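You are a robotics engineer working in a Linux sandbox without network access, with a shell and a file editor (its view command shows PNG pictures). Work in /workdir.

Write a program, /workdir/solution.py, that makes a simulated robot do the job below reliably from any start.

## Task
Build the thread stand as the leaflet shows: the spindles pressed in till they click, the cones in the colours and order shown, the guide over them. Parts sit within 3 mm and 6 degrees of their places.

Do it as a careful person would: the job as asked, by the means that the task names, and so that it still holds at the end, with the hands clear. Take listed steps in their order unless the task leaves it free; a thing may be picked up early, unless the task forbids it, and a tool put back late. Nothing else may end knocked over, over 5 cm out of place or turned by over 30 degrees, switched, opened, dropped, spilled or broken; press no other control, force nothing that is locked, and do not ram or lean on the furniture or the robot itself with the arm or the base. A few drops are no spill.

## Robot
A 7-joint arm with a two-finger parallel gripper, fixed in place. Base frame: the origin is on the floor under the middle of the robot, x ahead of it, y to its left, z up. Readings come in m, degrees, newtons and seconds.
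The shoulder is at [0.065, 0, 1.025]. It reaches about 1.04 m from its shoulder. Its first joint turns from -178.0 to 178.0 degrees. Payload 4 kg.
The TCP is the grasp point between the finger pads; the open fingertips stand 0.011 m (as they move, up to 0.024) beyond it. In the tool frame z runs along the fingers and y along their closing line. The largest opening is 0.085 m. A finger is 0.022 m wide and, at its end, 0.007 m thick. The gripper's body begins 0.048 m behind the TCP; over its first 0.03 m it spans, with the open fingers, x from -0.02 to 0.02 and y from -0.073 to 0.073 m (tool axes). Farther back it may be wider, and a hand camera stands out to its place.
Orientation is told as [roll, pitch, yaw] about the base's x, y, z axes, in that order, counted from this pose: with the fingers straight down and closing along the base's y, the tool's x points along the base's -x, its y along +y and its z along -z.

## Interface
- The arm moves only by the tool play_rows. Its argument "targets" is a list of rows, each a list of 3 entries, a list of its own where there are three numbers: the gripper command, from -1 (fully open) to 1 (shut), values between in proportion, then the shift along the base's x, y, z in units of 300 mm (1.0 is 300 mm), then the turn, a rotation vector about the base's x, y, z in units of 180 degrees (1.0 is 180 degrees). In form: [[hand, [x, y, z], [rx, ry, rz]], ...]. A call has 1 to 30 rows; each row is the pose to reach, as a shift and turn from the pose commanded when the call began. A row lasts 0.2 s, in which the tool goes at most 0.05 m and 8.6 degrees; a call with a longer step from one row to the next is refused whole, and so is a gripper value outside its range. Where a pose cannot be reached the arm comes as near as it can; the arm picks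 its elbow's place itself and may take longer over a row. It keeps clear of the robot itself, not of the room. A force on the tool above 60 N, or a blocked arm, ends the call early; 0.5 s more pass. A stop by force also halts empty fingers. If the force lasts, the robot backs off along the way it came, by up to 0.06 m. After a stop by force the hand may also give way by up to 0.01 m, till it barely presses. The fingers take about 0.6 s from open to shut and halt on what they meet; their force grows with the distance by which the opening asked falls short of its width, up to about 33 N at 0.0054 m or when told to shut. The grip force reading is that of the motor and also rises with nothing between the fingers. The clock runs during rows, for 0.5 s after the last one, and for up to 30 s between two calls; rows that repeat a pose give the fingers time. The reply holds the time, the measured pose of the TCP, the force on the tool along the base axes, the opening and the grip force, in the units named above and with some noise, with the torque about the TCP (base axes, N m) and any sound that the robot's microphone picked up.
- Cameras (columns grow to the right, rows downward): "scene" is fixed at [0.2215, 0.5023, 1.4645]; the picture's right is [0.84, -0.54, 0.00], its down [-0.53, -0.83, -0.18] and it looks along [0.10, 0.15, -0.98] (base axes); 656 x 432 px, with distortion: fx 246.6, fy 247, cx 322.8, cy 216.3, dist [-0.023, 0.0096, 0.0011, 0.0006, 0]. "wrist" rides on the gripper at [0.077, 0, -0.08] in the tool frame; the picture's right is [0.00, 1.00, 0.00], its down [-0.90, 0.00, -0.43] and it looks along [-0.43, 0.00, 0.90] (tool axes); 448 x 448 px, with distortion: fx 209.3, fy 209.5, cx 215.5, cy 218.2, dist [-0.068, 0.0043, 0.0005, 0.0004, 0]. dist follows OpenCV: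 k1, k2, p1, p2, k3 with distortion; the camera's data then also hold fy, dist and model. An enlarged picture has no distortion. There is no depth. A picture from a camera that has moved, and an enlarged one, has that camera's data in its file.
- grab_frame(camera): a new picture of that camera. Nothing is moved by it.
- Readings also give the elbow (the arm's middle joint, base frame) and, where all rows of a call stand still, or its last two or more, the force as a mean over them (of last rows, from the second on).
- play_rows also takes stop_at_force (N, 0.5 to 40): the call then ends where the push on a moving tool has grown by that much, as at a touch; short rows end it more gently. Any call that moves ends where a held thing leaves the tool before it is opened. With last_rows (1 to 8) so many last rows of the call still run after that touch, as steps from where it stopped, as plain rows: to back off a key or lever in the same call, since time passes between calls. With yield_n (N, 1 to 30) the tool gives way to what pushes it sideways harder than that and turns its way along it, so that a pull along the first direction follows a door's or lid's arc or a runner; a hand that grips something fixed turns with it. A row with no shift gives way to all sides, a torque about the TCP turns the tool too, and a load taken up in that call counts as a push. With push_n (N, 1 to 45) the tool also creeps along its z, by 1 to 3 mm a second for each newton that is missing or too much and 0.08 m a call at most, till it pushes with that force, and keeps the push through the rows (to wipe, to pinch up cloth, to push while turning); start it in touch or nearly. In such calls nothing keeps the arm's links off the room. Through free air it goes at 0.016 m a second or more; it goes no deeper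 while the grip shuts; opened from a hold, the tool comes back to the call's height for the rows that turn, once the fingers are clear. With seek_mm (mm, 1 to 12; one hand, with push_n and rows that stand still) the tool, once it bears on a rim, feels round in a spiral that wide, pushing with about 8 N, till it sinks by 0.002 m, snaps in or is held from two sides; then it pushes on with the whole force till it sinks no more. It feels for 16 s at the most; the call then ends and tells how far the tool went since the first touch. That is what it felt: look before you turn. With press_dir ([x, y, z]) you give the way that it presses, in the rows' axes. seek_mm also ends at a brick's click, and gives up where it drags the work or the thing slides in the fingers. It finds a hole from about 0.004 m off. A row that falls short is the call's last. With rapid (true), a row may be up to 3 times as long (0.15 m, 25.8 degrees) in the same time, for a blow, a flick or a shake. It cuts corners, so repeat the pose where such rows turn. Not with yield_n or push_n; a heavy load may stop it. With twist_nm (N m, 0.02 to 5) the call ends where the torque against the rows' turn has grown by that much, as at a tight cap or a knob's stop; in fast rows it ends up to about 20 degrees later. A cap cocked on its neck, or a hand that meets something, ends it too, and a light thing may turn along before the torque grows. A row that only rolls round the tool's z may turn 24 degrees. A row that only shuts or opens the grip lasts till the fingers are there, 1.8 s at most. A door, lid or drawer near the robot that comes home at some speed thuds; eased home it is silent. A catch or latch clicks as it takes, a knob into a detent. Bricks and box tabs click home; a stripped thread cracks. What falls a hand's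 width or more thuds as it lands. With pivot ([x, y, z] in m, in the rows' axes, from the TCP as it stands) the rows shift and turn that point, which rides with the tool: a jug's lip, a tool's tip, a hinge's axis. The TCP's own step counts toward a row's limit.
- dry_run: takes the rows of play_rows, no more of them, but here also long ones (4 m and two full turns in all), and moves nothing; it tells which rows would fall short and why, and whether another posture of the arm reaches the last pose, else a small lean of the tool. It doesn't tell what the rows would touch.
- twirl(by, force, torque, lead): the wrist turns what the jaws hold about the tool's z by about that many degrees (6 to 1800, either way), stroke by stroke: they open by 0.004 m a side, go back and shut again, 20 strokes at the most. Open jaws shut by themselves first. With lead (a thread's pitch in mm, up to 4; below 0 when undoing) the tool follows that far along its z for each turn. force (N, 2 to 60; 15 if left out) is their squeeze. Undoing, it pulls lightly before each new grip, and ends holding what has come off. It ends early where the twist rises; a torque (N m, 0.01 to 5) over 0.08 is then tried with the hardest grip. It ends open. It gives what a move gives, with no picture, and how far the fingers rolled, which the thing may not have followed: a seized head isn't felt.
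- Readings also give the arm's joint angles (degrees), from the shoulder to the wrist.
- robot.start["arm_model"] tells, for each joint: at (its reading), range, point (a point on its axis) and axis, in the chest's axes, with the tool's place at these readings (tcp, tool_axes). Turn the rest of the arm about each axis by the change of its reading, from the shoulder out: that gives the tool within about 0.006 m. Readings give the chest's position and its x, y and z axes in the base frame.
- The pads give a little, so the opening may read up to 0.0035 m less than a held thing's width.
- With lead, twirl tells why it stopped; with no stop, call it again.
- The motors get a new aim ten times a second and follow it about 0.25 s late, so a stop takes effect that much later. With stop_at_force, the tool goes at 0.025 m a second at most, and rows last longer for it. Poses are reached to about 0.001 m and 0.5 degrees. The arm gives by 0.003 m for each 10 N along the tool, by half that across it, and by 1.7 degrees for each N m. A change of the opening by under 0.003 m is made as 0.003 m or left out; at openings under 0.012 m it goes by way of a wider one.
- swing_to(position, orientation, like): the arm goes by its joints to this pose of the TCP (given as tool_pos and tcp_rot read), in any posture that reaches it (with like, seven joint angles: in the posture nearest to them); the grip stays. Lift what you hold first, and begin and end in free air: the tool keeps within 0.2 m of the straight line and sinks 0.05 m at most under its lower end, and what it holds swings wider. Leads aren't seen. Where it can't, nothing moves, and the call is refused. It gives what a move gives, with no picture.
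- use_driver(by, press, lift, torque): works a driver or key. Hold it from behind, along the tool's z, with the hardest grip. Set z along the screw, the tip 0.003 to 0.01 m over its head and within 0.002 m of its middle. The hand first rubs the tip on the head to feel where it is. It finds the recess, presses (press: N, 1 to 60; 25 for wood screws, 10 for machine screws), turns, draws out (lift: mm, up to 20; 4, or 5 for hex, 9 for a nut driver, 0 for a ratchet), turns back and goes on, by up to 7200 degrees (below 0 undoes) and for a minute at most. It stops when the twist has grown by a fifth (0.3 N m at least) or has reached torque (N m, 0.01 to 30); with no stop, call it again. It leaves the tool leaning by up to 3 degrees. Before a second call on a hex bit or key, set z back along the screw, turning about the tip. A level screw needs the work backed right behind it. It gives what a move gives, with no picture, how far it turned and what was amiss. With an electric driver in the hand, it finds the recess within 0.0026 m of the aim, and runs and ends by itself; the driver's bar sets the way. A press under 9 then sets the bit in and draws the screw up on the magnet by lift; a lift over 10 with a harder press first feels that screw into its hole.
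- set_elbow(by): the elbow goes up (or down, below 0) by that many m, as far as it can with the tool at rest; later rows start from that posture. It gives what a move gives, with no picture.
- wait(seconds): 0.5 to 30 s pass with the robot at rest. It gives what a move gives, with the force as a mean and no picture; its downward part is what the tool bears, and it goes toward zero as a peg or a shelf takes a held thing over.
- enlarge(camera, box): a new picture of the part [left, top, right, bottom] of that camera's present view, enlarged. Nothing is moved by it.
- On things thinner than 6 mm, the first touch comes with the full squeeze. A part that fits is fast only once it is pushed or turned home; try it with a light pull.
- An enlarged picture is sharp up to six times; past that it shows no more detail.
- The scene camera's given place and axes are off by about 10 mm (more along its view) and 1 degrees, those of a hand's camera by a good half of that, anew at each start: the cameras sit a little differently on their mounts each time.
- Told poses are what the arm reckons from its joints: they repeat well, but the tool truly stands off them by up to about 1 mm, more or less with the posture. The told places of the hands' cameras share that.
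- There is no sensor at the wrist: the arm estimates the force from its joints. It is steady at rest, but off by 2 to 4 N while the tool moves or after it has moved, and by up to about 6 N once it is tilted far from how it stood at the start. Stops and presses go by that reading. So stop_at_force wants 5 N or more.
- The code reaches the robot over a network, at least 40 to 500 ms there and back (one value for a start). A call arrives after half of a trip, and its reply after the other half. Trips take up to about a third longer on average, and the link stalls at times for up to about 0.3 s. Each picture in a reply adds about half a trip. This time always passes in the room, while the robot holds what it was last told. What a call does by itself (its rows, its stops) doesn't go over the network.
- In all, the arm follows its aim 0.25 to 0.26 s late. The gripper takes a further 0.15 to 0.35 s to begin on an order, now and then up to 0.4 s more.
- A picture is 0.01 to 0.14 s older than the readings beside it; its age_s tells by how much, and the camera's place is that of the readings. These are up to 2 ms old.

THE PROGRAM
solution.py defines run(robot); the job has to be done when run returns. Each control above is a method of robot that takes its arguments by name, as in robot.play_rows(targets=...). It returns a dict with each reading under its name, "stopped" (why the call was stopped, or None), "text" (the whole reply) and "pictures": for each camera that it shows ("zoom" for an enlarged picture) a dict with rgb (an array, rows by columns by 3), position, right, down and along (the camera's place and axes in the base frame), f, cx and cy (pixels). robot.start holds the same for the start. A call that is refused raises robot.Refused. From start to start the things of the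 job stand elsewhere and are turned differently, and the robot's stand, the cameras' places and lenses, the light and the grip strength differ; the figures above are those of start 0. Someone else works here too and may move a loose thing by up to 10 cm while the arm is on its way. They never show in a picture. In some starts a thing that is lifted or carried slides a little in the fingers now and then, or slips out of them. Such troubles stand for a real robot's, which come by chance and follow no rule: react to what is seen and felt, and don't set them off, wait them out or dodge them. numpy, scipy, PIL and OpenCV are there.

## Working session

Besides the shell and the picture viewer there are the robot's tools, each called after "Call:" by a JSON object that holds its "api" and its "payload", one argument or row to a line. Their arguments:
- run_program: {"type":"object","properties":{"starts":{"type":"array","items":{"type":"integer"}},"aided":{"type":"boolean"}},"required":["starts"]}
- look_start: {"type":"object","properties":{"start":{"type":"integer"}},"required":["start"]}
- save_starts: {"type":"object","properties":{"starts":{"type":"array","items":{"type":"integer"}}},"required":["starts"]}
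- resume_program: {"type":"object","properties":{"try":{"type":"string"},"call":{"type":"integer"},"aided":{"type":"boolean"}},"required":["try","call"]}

Start 0 reads:
time_s: 0.0
tool_pos: [-0.0402, 0.4585, 1.0252]
tcp_rot: [0.1, 0.0, 0.0]
wrist_force: [0.0, 0.0, 0.0]
wrist_torque: [0.0, 0.0, 0.0]
width: 0.0852
grip_force: 0.0
joint angles: [94.0, 23.7, -12.4, 81.0, 5.1, 75.8, 73.4]
elbow: [0.0539, 0.168, 1.411]
chest position: [0.0, 0.0001, 1.0247]
chest axes: [[1.0, 0.0004, 0.0], [-0.0004, 1.0, 0.0], [0.0, 0.0, 1.0]]
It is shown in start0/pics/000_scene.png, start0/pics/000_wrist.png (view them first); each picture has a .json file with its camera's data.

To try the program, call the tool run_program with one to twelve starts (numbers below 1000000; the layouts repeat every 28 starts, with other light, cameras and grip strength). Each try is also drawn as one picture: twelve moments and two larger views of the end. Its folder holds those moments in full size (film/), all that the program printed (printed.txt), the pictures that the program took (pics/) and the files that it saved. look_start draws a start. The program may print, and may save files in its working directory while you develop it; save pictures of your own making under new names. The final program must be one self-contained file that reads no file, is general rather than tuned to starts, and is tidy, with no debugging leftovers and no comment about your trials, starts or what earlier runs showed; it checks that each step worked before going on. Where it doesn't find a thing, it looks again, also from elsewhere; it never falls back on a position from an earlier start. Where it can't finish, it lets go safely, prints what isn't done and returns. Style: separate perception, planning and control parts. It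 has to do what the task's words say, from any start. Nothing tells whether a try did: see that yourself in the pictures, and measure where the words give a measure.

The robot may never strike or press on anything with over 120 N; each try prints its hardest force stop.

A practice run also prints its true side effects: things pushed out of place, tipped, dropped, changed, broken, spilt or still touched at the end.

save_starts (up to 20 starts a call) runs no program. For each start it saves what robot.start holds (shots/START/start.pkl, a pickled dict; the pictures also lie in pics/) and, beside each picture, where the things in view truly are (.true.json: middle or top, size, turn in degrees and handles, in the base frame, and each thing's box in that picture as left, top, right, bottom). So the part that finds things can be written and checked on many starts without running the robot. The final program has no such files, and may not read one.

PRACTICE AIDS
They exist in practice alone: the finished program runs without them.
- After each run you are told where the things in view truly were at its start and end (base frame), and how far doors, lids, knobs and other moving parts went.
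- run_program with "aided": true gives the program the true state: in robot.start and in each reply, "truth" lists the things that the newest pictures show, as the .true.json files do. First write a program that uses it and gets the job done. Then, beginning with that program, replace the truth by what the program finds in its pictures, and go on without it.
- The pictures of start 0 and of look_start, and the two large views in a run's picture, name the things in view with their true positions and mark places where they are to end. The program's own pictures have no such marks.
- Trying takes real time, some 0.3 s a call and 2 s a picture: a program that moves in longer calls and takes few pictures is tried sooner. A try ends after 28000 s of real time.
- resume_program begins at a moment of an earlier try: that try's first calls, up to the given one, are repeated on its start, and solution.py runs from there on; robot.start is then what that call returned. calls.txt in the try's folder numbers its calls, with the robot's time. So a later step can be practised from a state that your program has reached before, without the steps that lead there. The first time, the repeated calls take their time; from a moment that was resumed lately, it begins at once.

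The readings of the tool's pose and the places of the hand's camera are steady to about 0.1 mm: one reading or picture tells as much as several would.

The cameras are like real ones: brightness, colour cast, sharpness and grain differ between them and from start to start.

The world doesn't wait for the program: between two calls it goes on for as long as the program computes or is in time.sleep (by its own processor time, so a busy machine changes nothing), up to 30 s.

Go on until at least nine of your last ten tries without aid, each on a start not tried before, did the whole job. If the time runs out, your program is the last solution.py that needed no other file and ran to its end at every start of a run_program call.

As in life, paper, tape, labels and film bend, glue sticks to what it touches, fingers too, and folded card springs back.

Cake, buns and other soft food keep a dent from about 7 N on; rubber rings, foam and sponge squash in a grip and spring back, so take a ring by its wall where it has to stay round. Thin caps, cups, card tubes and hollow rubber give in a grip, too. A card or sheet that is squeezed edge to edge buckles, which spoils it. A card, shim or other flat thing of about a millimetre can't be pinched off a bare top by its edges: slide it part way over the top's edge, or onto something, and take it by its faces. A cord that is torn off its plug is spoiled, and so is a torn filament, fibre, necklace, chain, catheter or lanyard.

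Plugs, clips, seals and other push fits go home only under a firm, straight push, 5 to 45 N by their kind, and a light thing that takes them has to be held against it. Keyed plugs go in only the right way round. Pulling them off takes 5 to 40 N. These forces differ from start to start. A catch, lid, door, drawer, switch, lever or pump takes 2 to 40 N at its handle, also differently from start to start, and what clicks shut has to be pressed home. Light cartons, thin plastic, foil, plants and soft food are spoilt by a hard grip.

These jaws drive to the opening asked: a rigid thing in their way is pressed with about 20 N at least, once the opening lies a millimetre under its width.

```bash
cd /workdir; ls -laR . | head -50; cat start0/pics/*.json; nproc; free -g; python3 -c "import cv2, scipy, numpy; print(cv2.__version__, scipy.__version__, numpy.__version__)"
```

```text
.:
total 16
drwxr-xr-x  4 agent agent 4096 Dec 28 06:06 .
drwxr-xr-x 22 root  root  4096 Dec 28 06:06 ..
drwxr-xr-x  2 agent agent 4096 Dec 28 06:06 pics
drwxr-xr-x  3 agent agent 4096 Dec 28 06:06 start0

./pics:
total 8
drwxr-xr-x 2 agent agent 4096 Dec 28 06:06 .
drwxr-xr-x 4 agent agent 4096 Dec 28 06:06 ..

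./start0:
total 12
drwxr-xr-x 3 agent agent 4096 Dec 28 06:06 .
drwxr-xr-x 4 agent agent 4096 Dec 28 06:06 ..
drwxr-xr-x 2 agent agent 4096 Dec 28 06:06 pics

./start0/pics:
total 756
drwxr-xr-x 2 agent agent   4096 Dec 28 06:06 .
drwxr-xr-x 3 agent agent   4096 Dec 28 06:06 ..
-rw-r--r-- 1 agent agent    274 Jan  1  1970 000_scene.json
-rw-r--r-- 1 agent agent 447772 Jan  1  1970 000_scene.png
-rw-r--r-- 1 agent agent    272 Jan  1  1970 000_wrist.json
-rw-r--r-- 1 agent agent 306890 Jan  1  1970 000_wrist.png
{"position": [0.2215, 0.5023, 1.4645], "right": [0.8402, -0.5423, 0.0], "down": [-0.5334, -0.8263, -0.181], "along": [0.0982, 0.1521, -0.9835], "f": 246.6, "cx": 322.8, "cy": 216.3, "fy": 247.0, "dist": [-0.023, 0.0096, 0.0011, 0.0006, 0], "model": "radial", "age_s": 0.046}{"position": [-0.1164, 0.4588, 1.1054], "right": [-0.0004, 1.0, 0.0017], "down": [0.9029, -0.0003, 0.43], "along": [0.4301, 0.0016, -0.9029], "f": 209.3, "cx": 215.5, "cy": 218.2, "fy": 209.5, "dist": [-0.068, 0.0043, 0.0005, 0.0004, 0], "model": "radial", "age_s": 0.048}2
               total        used        free      shared  buff/cache   available
Mem:               3           0           3           0           0           3
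Swap:              0           0           0
4.12.0 1.16.1 2.3.5
```

View /workdir/start0/pics/000_scene.png

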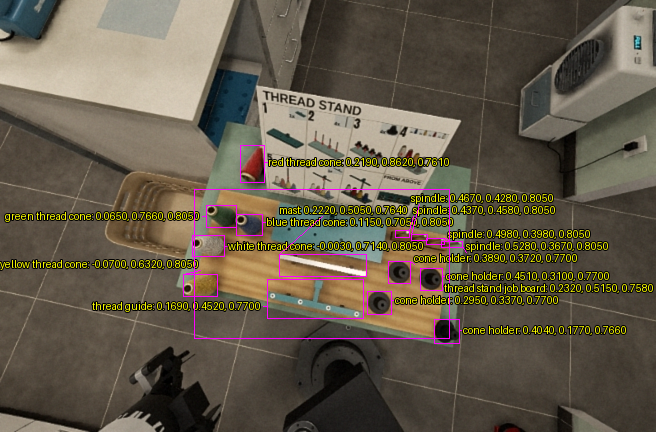

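View /workdir/start0/pics/000_wrist.png

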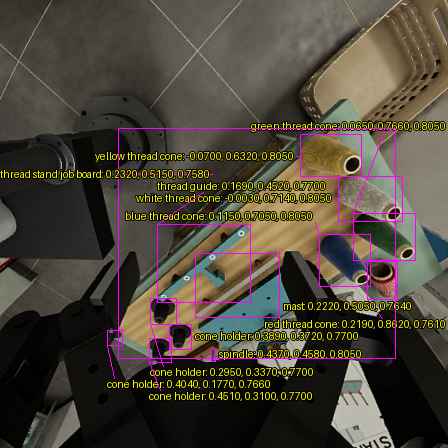

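Call:
{"api": "save_starts", "payload": {
  "starts": [0,1,2,3,4,5,6,7,8,9,10,11,12,13]
}}

```text
shots/0: start.pkl, pics/000_scene.true.json, pics/000_wrist.true.json
shots/1: start.pkl, pics/000_scene.true.json, pics/000_wrist.true.json
shots/2: start.pkl, pics/000_scene.true.json, pics/000_wrist.true.json
shots/3: start.pkl, pics/000_scene.true.json, pics/000_wrist.true.json
shots/4: start.pkl, pics/000_scene.true.json, pics/000_wrist.true.json
shots/5: start.pkl, pics/000_scene.true.json, pics/000_wrist.true.json
shots/6: start.pkl, pics/000_scene.true.json, pics/000_wrist.true.json
shots/7: start.pkl, pics/000_scene.true.json, pics/000_wrist.true.json
shots/8: start.pkl, pics/000_scene.true.json, pics/000_wrist.true.json
shots/9: start.pkl, pics/000_scene.true.json, pics/000_wrist.true.json
shots/10: start.pkl, pics/000_scene.true.json, pics/000_wrist.true.json
shots/11: start.pkl, pics/000_scene.true.json, pics/000_wrist.true.json
shots/12: start.pkl, pics/000_scene.true.json, pics/000_wrist.true.json
shots/13: start.pkl, pics/000_scene.true.json, pics/000_wrist.true.json
```

Call:
{"api": "look_start", "payload": {
  "start": 1
}}

```text
time_s: 0.0
tool_pos: [0.3263, 0.3237, 1.0465]
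tcp_rot: [0.0, 0.0, 0.1]
wrist_force: [0.0, 0.0, 0.0]
wrist_torque: [0.0, 0.0, 0.0]
width: 0.0853
grip_force: 0.1
joint angles: [48.6, 15.8, -2.4, 87.8, 0.7, 76.4, 129.0]
elbow: [0.14, 0.0819, 1.4299]
chest position: [0.0, 0.0002, 1.0248]
chest axes: [[1.0, 0.0004, 0.0], [-0.0004, 1.0, 0.0], [0.0, 0.0, 1.0]]
pictures: runs/002_start1/pics/000_scene.png, runs/002_start1/pics/000_wrist.png
```

```bash
cd /workdir; cat shots/0/pics/000_scene.true.json; echo; ls -R shots/0 runs; python3 -c "
import pickle
d=pickle.load(open('shots/0/start.pkl','rb'))
for k,v in d.items():
    if k=='pictures':
        for c,p in v.items(): print(c,{a:(b if a!='rgb' else b.shape) for a,b in p.items()})
    else: print(k,v)
"
```

```text
{"time_s": 0.0, "things": [{"name": "cone holder", "centre": [0.295, 0.337, 0.77], "size": [0.06, 0.06, 0.04], "yaw": 129.0, "tilt": 0, "foot_top_z": [0.75, 0.79], "box": [367, 291, 391, 314]}, {"name": "white thread cone", "centre": [-0.003, 0.714, 0.805], "size": [0.056, 0.053, 0.11], "yaw": 73.0, "tilt": 0, "foot_top_z": [0.75, 0.86], "box": [192, 235, 224, 256]}, {"name": "cone holder", "centre": [0.404, 0.177, 0.766], "size": [0.06, 0.06, 0.04], "yaw": 115.0, "tilt": 12, "foot_top_z": [0.738, 0.794], "box": [434, 319, 459, 343]}, {"name": "red thread cone", "centre": [0.219, 0.862, 0.761], "size": [0.056, 0.053, 0.11], "yaw": -59.0, "tilt": 97, "foot_top_z": [0.717, 0.806], "box": [240, 145, 264, 182]}, {"name": "cone holder", "centre": [0.389, 0.372, 0.77], "size": [0.06, 0.06, 0.04], "yaw": -45.0, "tilt": 0, "foot_top_z": [0.75, 0.79], "box": [388, 261, 410, 283]}, {"name": "yellow thread cone", "centre": [-0.07, 0.632, 0.805], "size": [0.056, 0.053, 0.11], "yaw": 146.0, "tilt": 0, "foot_top_z": [0.75, 0.86], "box": [183, 274, 217, 296]}, {"name": "cone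 holder", "centre": [0.451, 0.31, 0.77], "size": [0.06, 0.06, 0.04], "yaw": -45.0, "tilt": 0, "foot_top_z": [0.75, 0.79], "box": [420, 268, 442, 290]}, {"name": "blue thread cone", "centre": [0.115, 0.705, 0.805], "size": [0.056, 0.053, 0.11], "yaw": -19.0, "tilt": 0, "foot_top_z": [0.75, 0.86], "box": [236, 214, 262, 235]}, {"name": "mast", "centre": [0.222, 0.505, 0.764], "size": [0.012, 0.012, 0.24], "yaw": -132.0, "tilt": 90, "foot_top_z": [0.758, 0.77], "box": [279, 254, 366, 276]}, {"name": "thread guide", "centre": [0.169, 0.452, 0.77], "size": [0.25, 0.071, 0.028], "yaw": -45.0, "tilt": 0, "foot_top_z": [0.756, 0.784], "box": [267, 279, 363, 318]}, {"name": "spindle", "centre": [0.437, 0.458, 0.805], "size": [0.008, 0.008, 0.11], "yaw": -45.0, "tilt": 0, "foot_top_z": [0.75, 0.86], "box": [395, 230, 409, 237]}, {"name": "spindle", "centre": [0.467, 0.428, 0.805], "size": [0.008, 0.008, 0.11], "yaw": -45.0, "tilt": 0, "foot_top_z": [0.75, 0.86], "box": [411, 234, 427, 240]}, {"name": "spindle", "centre": [0.498, 0.398, 0.805], "size": [0.008, 0.008, 0.11], "yaw": -45.0, "tilt": 0, "foot_top_z": [0.75, 0.86], "box": [426, 238, 444, 244]}, {"name": "spindle", "centre": [0.528, 0.367, 0.805], "size": [0.008, 0.008, 0.11], "yaw": -45.0, "tilt": 0, "foot_top_z": [0.75, 0.86], "box": [441, 241, 462, 247]}, {"name": "green thread cone", "centre": [0.065, 0.766, 0.805], "size": [0.056, 0.053, 0.11], "yaw": -45.0, "tilt": 0, "foot_top_z": [0.75, 0.86], "box": [206, 205, 236, 227]}, {"name": "thread stand job board", "centre": [0.232, 0.515, 0.758], "size": [0.68, 0.28, 0.036], "yaw": -45.0, "tilt": 0, "foot_top_z": [0.74, 0.776], "box": [194, 189, 449, 338]}]}
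runs:
002_start1

runs/002_start1:
pics

runs/002_start1/pics:
000_scene.json
000_scene.png
000_wrist.json
000_wrist.png

shots/0:
pics
start.pkl

shots/0/pics:
000_scene.json
000_scene.png
000_scene.true.json
000_wrist.json
000_wrist.png
000_wrist.true.json
stopped None
text time_s: 0.0
tool_pos: [-0.0402, 0.4585, 1.0252]
tcp_rot: [0.1, 0.0, 0.0]
wrist_force: [0.0, 0.0, 0.0]
wrist_torque: [0.0, 0.0, 0.0]
width: 0.0852
grip_force: 0.0
joint angles: [94.0, 23.7, -12.4, 81.0, 5.1, 75.8, 73.4]
elbow: [0.0539, 0.168, 1.411]
chest position: [0.0, 0.0001, 1.0247]
chest axes: [[1.0, 0.0004, 0.0], [-0.0004, 1.0, 0.0], [0.0, 0.0, 1.0]]
time_s 0.0
tool_pos [-0.0402, 0.4585, 1.0252]
tcp_rot [0.1, 0.0, 0.0]
wrist_force [0.0, 0.0, 0.0]
wrist_torque [0.0, 0.0, 0.0]
width 0.0852
grip_force 0.0
joint angles [94.0, 23.7, -12.4, 81.0, 5.1, 75.8, 73.4]
elbow [0.0539, 0.168, 1.411]
chest position [0.0, 0.0001, 1.0247]
chest axes [[1.0, 0.0004, 0.0], [-0.0004, 1.0, 0.0], [0.0, 0.0, 1.0]]
scene {'position': array([0.2215, 0.5023, 1.4645]), 'right': array([ 0.8402, -0.5423,  0.    ]), 'down': array([-0.5334, -0.8263, -0.181 ]), 'along': array([ 0.0982,  0.1521, -0.9835]), 'f': 246.6, 'cx': 322.8, 'cy': 216.3, 'fy': 247.0, 'dist': array([-0.023 ,  0.0096,  0.0011,  0.0006,  0.    ]), 'model': 'radial', 'age_s': 0.046, 'rgb': (432, 656, 3)}
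wrist {'position': array([-0.1164,  0.4588,  1.1054]), 'right': array([-4.0e-04,  1.0e+00,  1.7e-03]), 'down': array([ 9.029e-01, -3.000e-04,  4.300e-01]), 'along': array([ 0.4301,  0.0016, -0.9029]), 'f': 209.3, 'cx': 215.5, 'cy': 218.2, 'fy': 209.5, 'dist': array([-0.068 ,  0.0043,  0.0005,  0.0004,  0.    ]), 'model': 'radial', 'age_s': 0.048, 'rgb': (448, 448, 3)}
arm_model {'at': [93.99, 23.66, -12.39, 81.0, 5.11, 75.81, 73.38], 'range': [[-175.0, 175.0], [-126.0, 126.0], [-175.0, 175.0], [2.0, 145.0], [-175.0, 175.0], [-117.0, 117.0], [-175.0, 175.0]], 'point': [[0.06, 0.0, -0.1284], [0.0654, 0.0004, 0.0], [0.0659, 0.085, 0.1927], [0.0539, 0.1676, 0.3859], [-0.01, 0.3596, 0.3357], [-0.0396, 0.458, 0.3099], [-0.0398, 0.4582, 0.1424]], 'axis': [[0.0, 0.0, 1.0], [-0.9976, -0.0695, 0.0], [0.0279, -0.4003, -0.916], [-0.9607, -0.2639, 0.0861], [0.2772, -0.9294, 0.2438], [-0.9583, -0.2858, -0.0002], [0.0002, -0.0014, 1.0]], 'slides': [False, False, False, False, False, False, False], 'tcp': [-0.0398, 0.4584, 0.0004], 'tool_axes': [[-1.0, 0.0001, 0.0002], [0.0001, 1.0, 0.0014], [-0.0002, 0.0014, -1.0]]}
```

View /workdir/runs/002_start1/pics/000_scene.png

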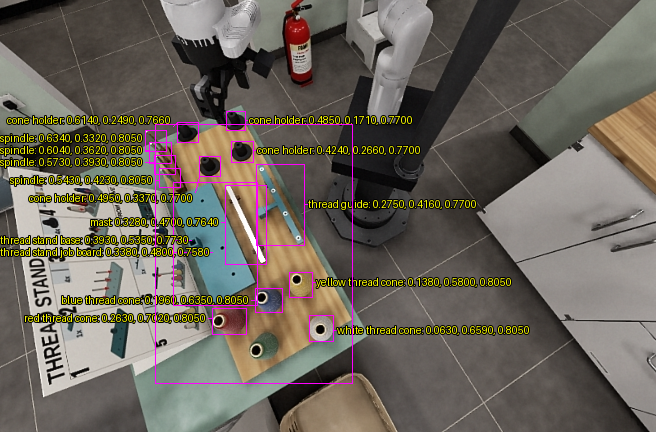

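```bash
cd /workdir; mkdir -p tmp; cat > mont.py <<'E'
import sys, cv2, numpy as np
def mont(ims, cols, out, scale=1.0):
    ims=[cv2.resize(i,None,fx=scale,fy=scale,interpolation=cv2.INTER_CUBIC if scale>1 else cv2.INTER_AREA) if scale!=1 else i for i in ims]
    h=max(i.shape[0] for i in ims); w=max(i.shape[1] for i in ims)
    rows=(len(ims)+cols-1)//cols
    M=np.zeros((rows*h,cols*w,3),np.uint8)
    for k,i in enumerate(ims):
        r,c=divmod(k,cols); M[r*h:r*h+i.shape[0],c*w:c*w+i.shape[1]]=i
    cv2.imwrite(out,M)
if __name__=='__main__':
    out,cols,scale=sys.argv[1],int(sys.argv[2]),float(sys.argv[3])
    ims=[]
    for f in sys.argv[4:]:
        i=cv2.imread(f); cv2.putText(i,f[-32:],(3,14),0,0.45,(0,255,255),1); ims.append(i)
    mont(ims,cols,out,scale)
E
python3 mont.py tmp/m1.png 3 1 shots/{0,2,3,4,5,6,7,8,9}/pics/000_scene.png
```

```text
(no output)
```

View /workdir/tmp/m1.png

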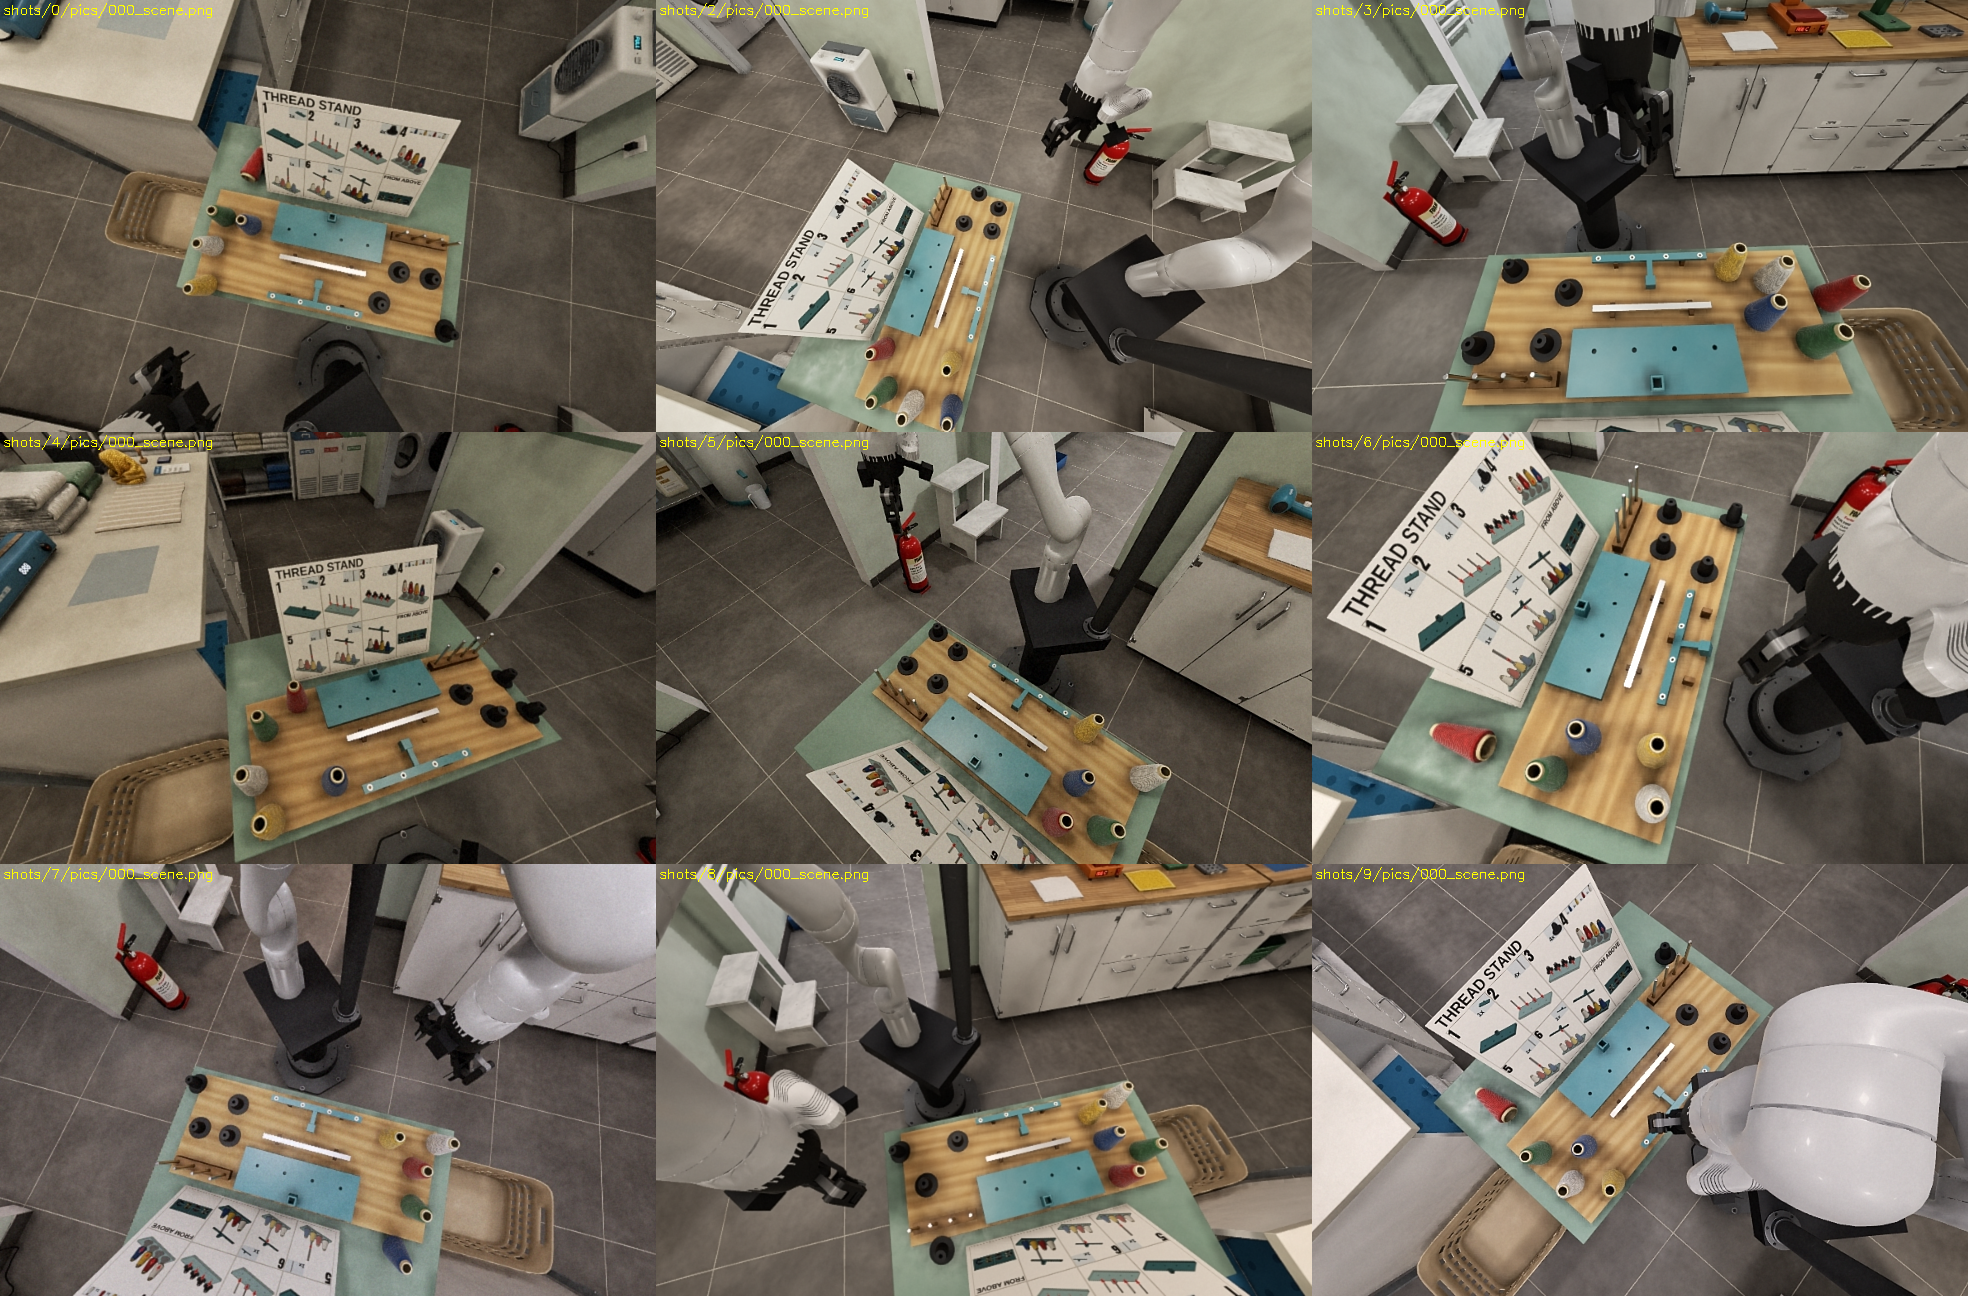

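Call:
{"api": "save_starts", "payload": {
  "starts": [14,15,16,17,18,19,20,21,22,23,24,25,26,27]
}}

```text
shots/14: start.pkl, pics/000_scene.true.json, pics/000_wrist.true.json
shots/15: start.pkl, pics/000_scene.true.json, pics/000_wrist.true.json
shots/16: start.pkl, pics/000_scene.true.json, pics/000_wrist.true.json
shots/17: start.pkl, pics/000_scene.true.json, pics/000_wrist.true.json
shots/18: start.pkl, pics/000_scene.true.json, pics/000_wrist.true.json
shots/19: start.pkl, pics/000_scene.true.json, pics/000_wrist.true.json
shots/20: start.pkl, pics/000_scene.true.json, pics/000_wrist.true.json
shots/21: start.pkl, pics/000_scene.true.json, pics/000_wrist.true.json
shots/22: start.pkl, pics/000_scene.true.json, pics/000_wrist.true.json
shots/23: start.pkl, pics/000_scene.true.json, pics/000_wrist.true.json
shots/24: start.pkl, pics/000_scene.true.json, pics/000_wrist.true.json
shots/25: start.pkl, pics/000_scene.true.json, pics/000_wrist.true.json
shots/26: start.pkl, pics/000_scene.true.json, pics/000_wrist.true.json
shots/27: start.pkl, pics/000_scene.true.json, pics/000_wrist.true.json
```

```bash
cd /workdir; cat > tab.py <<'E'
import json, pickle, numpy as np, sys
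for s in map(int,sys.argv[1:]):
    th={}
    for c in ('scene','wrist'):
        for t in json.load(open(f'shots/{s}/pics/000_{c}.true.json'))['things']:
            th[(t['name'],tuple(t['centre']))]=t
    d=pickle.load(open(f'shots/{s}/start.pkl','rb'))
    b=[t for t in th.values() if 'board' in t['name']]
    print('== ',s,'tool',d['tool_pos'],'cam',d['scene']['position'] if 'scene' in d else d['pictures']['scene']['position'], 'board',[(t['centre'],t['yaw'],t['size']) for t in b])
    b=b[0]; a=np.radians(b['yaw']); R=np.array([[np.cos(a),np.sin(a)],[-np.sin(a),np.cos(a)]])
    L=[]
    for t in sorted(th.values(),key=lambda t:t['name']):
        if t is b or t['name']=='spindle' and t['tilt']==0 and L and L[-1].startswith('spi'): continue
        p=R@(np.array(t['centre'][:2])-b['centre'][:2])
        L.append(f"{t['name'].replace('thread ','').replace('cone ','').replace(' cone','')[:6]}({p[0]*1e3:.0f},{p[1]*1e3:.0f},{(t['centre'][2]-b['foot_top_z'][0])*1e3:.0f}"+(f" T{t['tilt']}" if t['tilt'] else '')+(f" y{(t['yaw']-b['yaw']+180)%360-180:.0f}" if t['tilt'] or t['name'] in('thread guide','thread stand base') else '')+")")
    print('   ',' '.join(L))
E
python3 tab.py $(seq 0 27); grep -o '"name": "thread stand base[^}]*}' shots/1/pics/000_scene.true.json
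```

```text
==  0 tool [-0.0402, 0.4585, 1.0252] cam [0.2215 0.5023 1.4645] board [([0.232, 0.515, 0.758], -45.0, [0.68, 0.28, 0.036])]
    blue(-217,52,65) holder(170,-81,30) holder(361,-117,26 T12 y160) holder(212,10,30) holder(300,10,30) green(-296,59,65) mast(-0,-14,24 T90 y-87) red(-255,236,21 T97 y-14) spindl(185,105,65) guide(-0,-89,30 y0) white(-307,-25,65) yellow(-296,-131,65)
==  1 tool [0.3263, 0.3237, 1.0465] cam [0.0515 0.6451 1.4647] board [([0.338, 0.48, 0.758], -45.0, [0.68, 0.28, 0.036])]
    blue(-210,9,65) holder(212,-91,30) holder(322,-115,30) holder(212,10,30) holder(359,32,26 T13 y156) mast(-0,-14,24 T90 y-86) red(-210,104,65) spindl(185,105,65) guide(1,-90,30 y0) stand (-0,78,33 y0) white(-321,-68,65) yellow(-212,-71,65)
==  2 tool [0.433, 0.1548, 1.0778] cam [0.2253 0.4973 1.465 ] board []
"name": "thread stand base", "centre": [0.393, 0.535, 0.773], "size": [0.31, 0.11, 0.046], "yaw": -45.0, "tilt": 0, "foot_top_z": [0.75, 0.796], "box": [173, 182, 257, 305]}Traceback (most recent call last):
  File "/workdir/tab.py", line 10, in <module>
    b=b[0]; a=np.radians(b['yaw']); R=np.array([[np.cos(a),np.sin(a)],[-np.sin(a),np.cos(a)]])
      ~^^^
IndexError: list index out of range
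```

```bash
cd /workdir; cat > tab.py <<'E'
import json, pickle, numpy as np, sys
for s in map(int,sys.argv[1:]):
    th={}
    for c in ('scene','wrist'):
        for t in json.load(open(f'shots/{s}/pics/000_{c}.true.json'))['things']:
            th[(t['name'],tuple(t['centre']))]=t
    d=pickle.load(open(f'shots/{s}/start.pkl','rb'))
    b=[t for t in th.values() if 'board' in t['name']]
    ba=[t for t in th.values() if 'base' in t['name']]
    if not b:
        if not ba: print('== ',s,'none',[t['name'] for t in th.values()]); continue
        a=np.radians(ba[0]['yaw']); b=[dict(centre=list(np.array(ba[0]['centre'])-0.078*np.array([-np.sin(a),np.cos(a),0])),yaw=ba[0]['yaw'],foot_top_z=[ba[0]['foot_top_z'][0]-.01])]
    print('== ',s,'tool',d['tool_pos'],'cam',d['pictures']['scene']['position'], 'board',[(np.round(t['centre'],3).tolist(),t['yaw'],t['foot_top_z'][0]) for t in b])
    b=b[0]; a=np.radians(b['yaw']); R=np.array([[np.cos(a),np.sin(a)],[-np.sin(a),np.cos(a)]])
    L=[]
    for t in sorted(th.values(),key=lambda t:t['name']):
        if t is b or t['name']=='spindle' and t['tilt']==0 and L and L[-1].startswith('spi'): continue
        p=R@(np.array(t['centre'][:2])-b['centre'][:2])
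        L.append(f"{t['name'].replace('thread ','').replace('cone ','').replace(' cone','')[:5]}({p[0]*1e3:.0f},{p[1]*1e3:.0f},{(t['centre'][2]-b['foot_top_z'][0])*1e3:.0f}"+(f" T{t['tilt']}" if t['tilt'] else '')+(f" y{(t['yaw']-b['yaw']+180)%360-180:.0f}" if t['tilt'] or t['name'] in('thread guide','thread stand base') else '')+")")
    print('   ',' '.join(L))
E
python3 tab.py $(seq 2 27)
```

```text
==  2 none ['cone holder', 'white thread cone', 'cone holder', 'red thread cone', 'cone holder', 'yellow thread cone', 'cone holder', 'blue thread cone', 'mast', 'thread guide', 'spindle', 'spindle', 'spindle', 'spindle']
==  3 tool [0.1856, 0.4126, 1.0625] cam [0.3935 0.6438 1.3073] board [([0.267, 0.55, 0.758], -45.0, 0.74)]
    blue(-210,11,65) holde(176,-54,30) holde(305,-107,30) holde(209,47,30) holde(339,49,30) mast(-0,-14,24 T90 y-89) red(-370,-22,57 T5 y-144) spind(185,105,65) guide(0,-89,30 y0) stand(0,78,33 y0) white(-249,-61,65) yello(-170,-91,65)
==  4 none ['cone holder', 'white thread cone', 'cone holder', 'red thread cone', 'cone holder', 'yellow thread cone', 'cone holder', 'blue thread cone', 'mast', 'thread guide', 'spindle', 'spindle', 'spindle', 'spindle']
==  5 none ['cone holder', 'white thread cone', 'cone holder', 'red thread cone', 'cone holder', 'yellow thread cone', 'cone holder', 'blue thread cone', 'mast', 'thread guide', 'spindle', 'spindle', 'spindle', 'spindle']
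==  6 tool [0.0951, 0.4504, 1.0147] cam [0.0552 0.6472 1.306 ] board [([0.302, 0.515, 0.758], -45.0, 0.74)]
    blue(-225,27,65) holde(181,-92,30) holde(350,-122,28 T17 y23) holde(212,10,30) holde(316,23,30) mast(1,-13,24 T90 y-87) red(-291,230,21 T97 y1) spind(186,105,65) guide(-4,-108,17 T21 y-179) stand(1,78,33 y0) white(-286,-111,65) yello(-210,-90,65)
==  7 tool [-0.0487, 0.4569, 1.0091] cam [0.2181 0.4969 1.4647] board [([0.267, 0.479, 0.758], -45.0, 0.74)]
    blue(-272,168,56 T3 y143) holde(218,-78,30) holde(359,-107,26 T13 y-105) holde(211,11,30) holde(300,10,30) green(-295,60,65) mast(-1,-13,24 T90 y-86) red(-284,-30,65) spind(185,105,65) guide(-0,-89,30 y0) white(-335,-106,65) yello(-210,-90,65)
==  8 none ['cone holder', 'white thread cone', 'cone holder', 'red thread cone', 'cone holder', 'yellow thread cone', 'cone holder', 'blue thread cone', 'mast', 'thread guide', 'spindle', 'spindle', 'spindle', 'spindle']
==  9 tool [0.2125, 0.4075, 1.0179] cam [0.2227 0.4998 1.4645] board [([0.338, 0.48, 0.758], -45.0, 0.74)]
    blue(-214,-13,65) holde(204,-104,30) holde(300,-91,30) holde(212,10,30) holde(313,168,25 T11 y-51) mast(-0,-14,24 T90 y-87) red(-282,230,21 T97 y165) spind(185,105,65) guide(1,-90,30 y0) stand(-0,78,33 y0) white(-295,-46,65) yello(-232,-117,65)
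==  10 tool [0.2183, 0.4044, 1.0861] cam [0.3947 0.648  1.4654] board [([0.302, 0.444, 0.758], -45.0, 0.74)]
    blue(-271,-19,65) holde(185,-93,30) holde(356,-102,27 T14 y165) holde(221,49,30) holde(309,52,30) mast(1,-13,24 T90 y-87) red(-282,169,57 T6 y72) spind(185,106,65) guide(-0,-89,30 y0) stand(1,78,33 y0) white(-322,-115,65) yello(-177,-68,65)
==  11 tool [0.1634, 0.45, 1.0259] cam [0.3955 0.6439 1.3058] board [([0.303, 0.515, 0.758], -45.0, 0.74)]
    blue(-210,9,65) holde(177,-105,30) holde(357,-121,27 T14 y87) holde(212,10,30) holde(314,16,30) mast(-0,-14,24 T90 y-86) red(-211,105,65) spind(185,105,65) guide(-1,-90,30 y0) stand(0,78,33 y0) white(-328,-51,65) yello(-218,-74,65)
==  12 tool [0.046, 0.4345, 1.0296] cam [0.2174 0.497  1.3043] board [([0.232, 0.515, 0.758], -45.0, 0.74)]
    blue(-181,-35,65) holde(191,-122,30) holde(354,36,27 T14 y114) holde(307,-74,30) holde(344,162,26 T12 y-6) mast(-0,-14,24 T90 y-85) red(-211,105,65) spind(185,105,65) guide(-0,-89,30 y0) stand(0,78,33 y0) white(-337,-28,65) yello(-289,-121,65)
==  13 tool [0.0857, 0.452, 1.0205] cam [0.0525 0.6507 1.464 ] board [([0.302, 0.444, 0.758], -45.0, 0.74)]
    blue(-210,11,65) holde(212,-116,30) holde(301,-90,30) holde(187,-33,30) holde(315,-4,30) green(-295,60,65) mast(1,-13,24 T90 y-85) red(-210,105,65) spind(185,106,65) guide(-0,-89,30 y0) white(-332,-47,65) yello(-243,-127,65)
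==  14 tool [-0.0766, 0.4538, 1.0054] cam [0.3944 0.498  1.466 ] board [([0.196, 0.479, 0.758], -45.0, 0.74)]
    blue(-214,-42,65) holde(262,-79,30) holde(359,-108,26 T13 y29) holde(211,11,30) holde(300,11,30) green(-295,60,65) mast(-1,-13,24 T90 y-85) red(-269,139,65) spind(185,105,65) guide(45,-94,28 T6 y1) white(-328,-27,65) yello(-257,-127,65)
==  15 tool [0.1987, 0.4146, 1.0413] cam [0.3988 0.5002 1.4643] board [([0.267, 0.48, 0.758], -45.0, 0.74)]
    blue(-209,10,65) holde(221,-124,30) holde(301,-90,30) holde(207,19,30) holde(335,38,30) mast(-0,-14,24 T90 y-86) red(-276,132,65) spind(185,105,65) guide(1,-90,30 y0) stand(-0,78,33 y0) white(-304,-21,65) yello(-209,-91,65)
==  16 none ['cone holder', 'white thread cone', 'cone holder', 'red thread cone', 'cone holder', 'yellow thread cone', 'cone holder', 'blue thread cone', 'mast', 'thread guide', 'spindle', 'spindle', 'spindle', 'spindle']
==  17 tool [0.347, 0.2534, 1.0382] cam [0.0583 0.6506 1.4668] board [([0.267, 0.55, 0.758], -45.0, 0.74)]
    blue(-210,11,65) holde(339,164,26 T12 y-160) holde(333,-12,30) holde(202,-49,30) holde(235,54,30) mast(-0,-14,24 T90 y-86) red(-197,113,65) spind(185,105,65) guide(0,-89,30 y0) stand(0,78,33 y0) white(-299,-67,65) yello(-210,-90,65)
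==  18 none ['cone holder', 'white thread cone', 'cone holder', 'red thread cone', 'cone holder', 'yellow thread cone', 'cone holder', 'blue thread cone', 'mast', 'thread guide', 'spindle', 'spindle', 'spindle', 'spindle']
==  19 tool [0.3838, 0.2686, 1.0286] cam [0.0548 0.5039 1.4651] board [([0.338, 0.55, 0.758], -45.0, 0.74)]
    blue(-302,-125,65) holde(264,-107,30) holde(363,-123,26 T12 y-107) holde(212,10,30) holde(363,54,26 T12 y173) mast(-0,-14,24 T90 y-85) red(-211,105,65) spind(185,105,65) guide(0,-89,30 y0) stand(0,78,33 y0) white(-296,-45,65) yello(-180,-105,65)
==  20 tool [0.4298, 0.1636, 1.0247] cam [0.0584 0.5037 1.3069] board [([0.302, 0.444, 0.758], -45.0, 0.74)]
    blue(-210,11,65) holde(212,-89,30) holde(305,-110,30) holde(212,10,30) holde(298,52,30) mast(1,-13,24 T90 y-86) red(-210,105,65) spind(185,106,65) guide(-0,-89,30 y0) stand(1,78,33 y0) white(-304,-71,65) yello(-210,-90,65)
==  21 tool [0.4489, 0.3061, 1.0583] cam [0.0588 0.5008 1.4671] board [([0.338, 0.48, 0.758], -45.0, 0.74)]
    blue(-218,-7,65) holde(226,-120,30) holde(336,-81,30) holde(214,-2,30) holde(300,10,30) mast(-0,-14,24 T90 y-86) red(-213,83,65) spind(185,105,65) guide(1,-90,30 y0) stand(-0,78,33 y0) white(-326,-98,65) yello(-187,-113,65)
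==  22 none ['cone holder', 'white thread cone', 'cone holder', 'red thread cone', 'cone holder', 'yellow thread cone', 'cone holder', 'blue thread cone', 'mast', 'thread guide', 'spindle', 'spindle', 'spindle', 'spindle', 'thread stand leaflet']
==  23 tool [0.2362, 0.3945, 1.0462] cam [0.2161 0.6453 1.465 ] board [([0.303, 0.444, 0.758], -45.0, 0.74)]
    blue(-210,-12,65) holde(190,-109,30) holde(329,-112,30) holde(212,10,30) holde(332,21,30) mast(-0,-14,24 T90 y-86) red(-211,105,65) spind(185,105,65) guide(-1,-90,30 y0) stand(0,78,33 y0) white(-337,-107,65) yello(-183,-101,65)
==  24 none ['cone holder', 'white thread cone', 'cone holder', 'red thread cone', 'cone holder', 'yellow thread cone', 'cone holder', 'blue thread cone', 'mast', 'thread guide', 'spindle', 'spindle', 'spindle', 'spindle']
==  25 tool [0.262, 0.351, 1.0218] cam [0.0563 0.6499 1.4652] board [([0.338, 0.55, 0.758], -45.0, 0.74)]
    blue(-221,-62,65) holde(211,-90,30) holde(352,-76,27 T16 y-103) holde(212,10,30) holde(300,10,30) mast(-0,-14,24 T90 y-85) red(-211,105,65) spind(185,105,65) guide(0,-89,30 y0) stand(0,78,33 y0) white(-336,-94,65) yello(-325,-8,65)
==  26 none ['cone holder', 'white thread cone', 'cone holder', 'red thread cone', 'cone holder', 'yellow thread cone', 'cone holder', 'blue thread cone', 'mast', 'thread guide', 'spindle', 'spindle', 'spindle', 'spindle']
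==  27 tool [0.188, 0.4135, 1.0392] cam [0.2229 0.6472 1.3053] board [([0.267, 0.479, 0.758], -45.0, 0.74)]
    blue(-217,-25,65) holde(192,-117,30) holde(300,-89,30) holde(212,-16,30) holde(339,23,30) mast(-1,-13,24 T90 y-88) red(-264,221,21 T97 y-23) spind(185,105,65) guide(13,-74,17 T21 y178) stand(-1,78,33 y0) white(-339,-37,65) yello(-185,-124,65)
```

```bash
cd /workdir; cat > solution.py <<'E'
import numpy as np, cv2, pickle
def run(robot):
    print(robot.start.keys())
    for i,box in enumerate([[250,80,470,230],[255,90,365,165],[350,100,460,175],[255,140,365,215],[340,150,450,225],[265,195,395,275],[260,245,380,325],[360,220,470,350],[175,135,285,305]]):
        r=robot.enlarge(camera='scene',box=box)
        if i==0:
            print(r.keys(), r['text'])
            for c,p in r['pictures'].items(): print(c,{a:(b if a!='rgb' else b.shape) for a,b in p.items()})
E
```

```text
(no output)
```

Call:
{"api": "run_program", "payload": {
  "starts": [0],
  "aided": true
}}

```text
start 0: the program ran to its end; ended at 3 s after 9 calls; force stops 0; side effects: none; picture: runs/004_start0/film.png
truly, at the start (base frame, m): cone holder middle [0.295, 0.337, 0.77], turned 129.0 degrees; white thread cone middle [-0.003, 0.714, 0.805], turned 73.0 degrees; cone holder middle [0.404, 0.177, 0.766], turned 115.0 degrees; red thread cone middle [0.219, 0.862, 0.761], turned -59.0 degrees; cone holder middle [0.389, 0.372, 0.77], turned -45.0 degrees; yellow thread cone middle [-0.07, 0.632, 0.805], turned 146.0 degrees; cone holder middle [0.451, 0.31, 0.77], turned -45.0 degrees; blue thread cone middle [0.115, 0.705, 0.805], turned -19.0 degrees; mast middle [0.222, 0.505, 0.764], turned -132.0 degrees; thread guide middle [0.169, 0.452, 0.77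], turned -45.0 degrees; spindle middle [0.437, 0.458, 0.805], turned -45.0 degrees; spindle middle [0.467, 0.428, 0.805], turned -45.0 degrees; spindle middle [0.498, 0.398, 0.805], turned -45.0 degrees; spindle middle [0.528, 0.367, 0.805], turned -45.0 degrees; green thread cone middle [0.065, 0.766, 0.805], turned -45.0 degrees; thread stand job board middle [0.232, 0.515, 0.758], turned -45.0 degrees
truly, at the end (base frame, m): cone holder middle [0.295, 0.337, 0.77], turned 129.0 degrees; white thread cone middle [-0.003, 0.714, 0.805], turned 73.0 degrees; cone holder middle [0.404, 0.177, 0.766], turned 115.0 degrees; red thread cone middle [0.219, 0.862, 0.761], turned -59.0 degrees; cone holder middle [0.389, 0.372, 0.77], turned -45.0 degrees; yellow thread cone middle [-0.07, 0.632, 0.805], turned 146.0 degrees; cone holder middle [0.451, 0.31, 0.77], turned -45.0 degrees; blue thread cone middle [0.115, 0.705, 0.805], turned -19.0 degrees; mast middle [0.222, 0.505, 0.764], turned -132.0 degrees; thread guide middle [0.169, 0.452, 0.77], turned -45.0 degrees; spindle middle [0.437, 0.458, 0.805], turned -45.0 degrees; spindle middle [0.467, 0.428, 0.805], turned -45.0 degrees; spindle middle [0.498, 0.398, 0.805], turned -45.0 degrees; spindle middle [0.528, 0.367, 0.805], turned -45.0 degrees; green thread cone middle [0.065, 0.766, 0.805], turned -45.0 degrees; thread stand job board middle [0.232, 0.515, 0.758], turned -45.0 degrees
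dict_keys(['stopped', 'text', 'time_s', 'tool_pos', 'tcp_rot', 'wrist_force', 'wrist_torque', 'width', 'grip_force', 'joint angles', 'elbow', 'chest position', 'chest axes', 'truth', 'pictures', 'arm_model'])
dict_keys(['stopped', 'text', '2.89 times; it has an f, cx and cy of its own', 'truth', 'pictures']) 2.89 times; it has an f, cx and cy of its own
zoom {'position': array([0.2215, 0.5023, 1.4645]), 'right': array([ 0.8402, -0.5423,  0.    ]), 'down': array([-0.5334, -0.8263, -0.181 ]), 'along': array([ 0.0982,  0.1521, -0.9835]), 'f': 711.6, 'cx': 219.4, 'cy': 397.8, 'age_s': 0.02, 'rgb': (437, 656, 3)}
```

```bash
cd /workdir; ls runs/004_start0 runs/004_start0/pics; cd runs/004_start0/pics; python3 /workdir/mont.py /workdir/tmp/m1.png 2 1.4 $(ls *zoom.png | sed -n 2,5p);  python3 /workdir/mont.py /workdir/tmp/m2.png 2 1.2 $(ls *zoom.png | sed -n 6,9p)
```

```text
runs/004_start0:
calls.txt
film
film.png
pics
printed.txt
solution.py

runs/004_start0/pics:
000_scene.json
000_scene.png
000_wrist.json
000_wrist.png
001_zoom.json
001_zoom.png
002_zoom.json
002_zoom.png
003_zoom.json
003_zoom.png
004_zoom.json
004_zoom.png
005_zoom.json
005_zoom.png
006_zoom.json
006_zoom.png
007_zoom.json
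007_zoom.png
008_zoom.json
008_zoom.png
009_zoom.json
009_zoom.png
```

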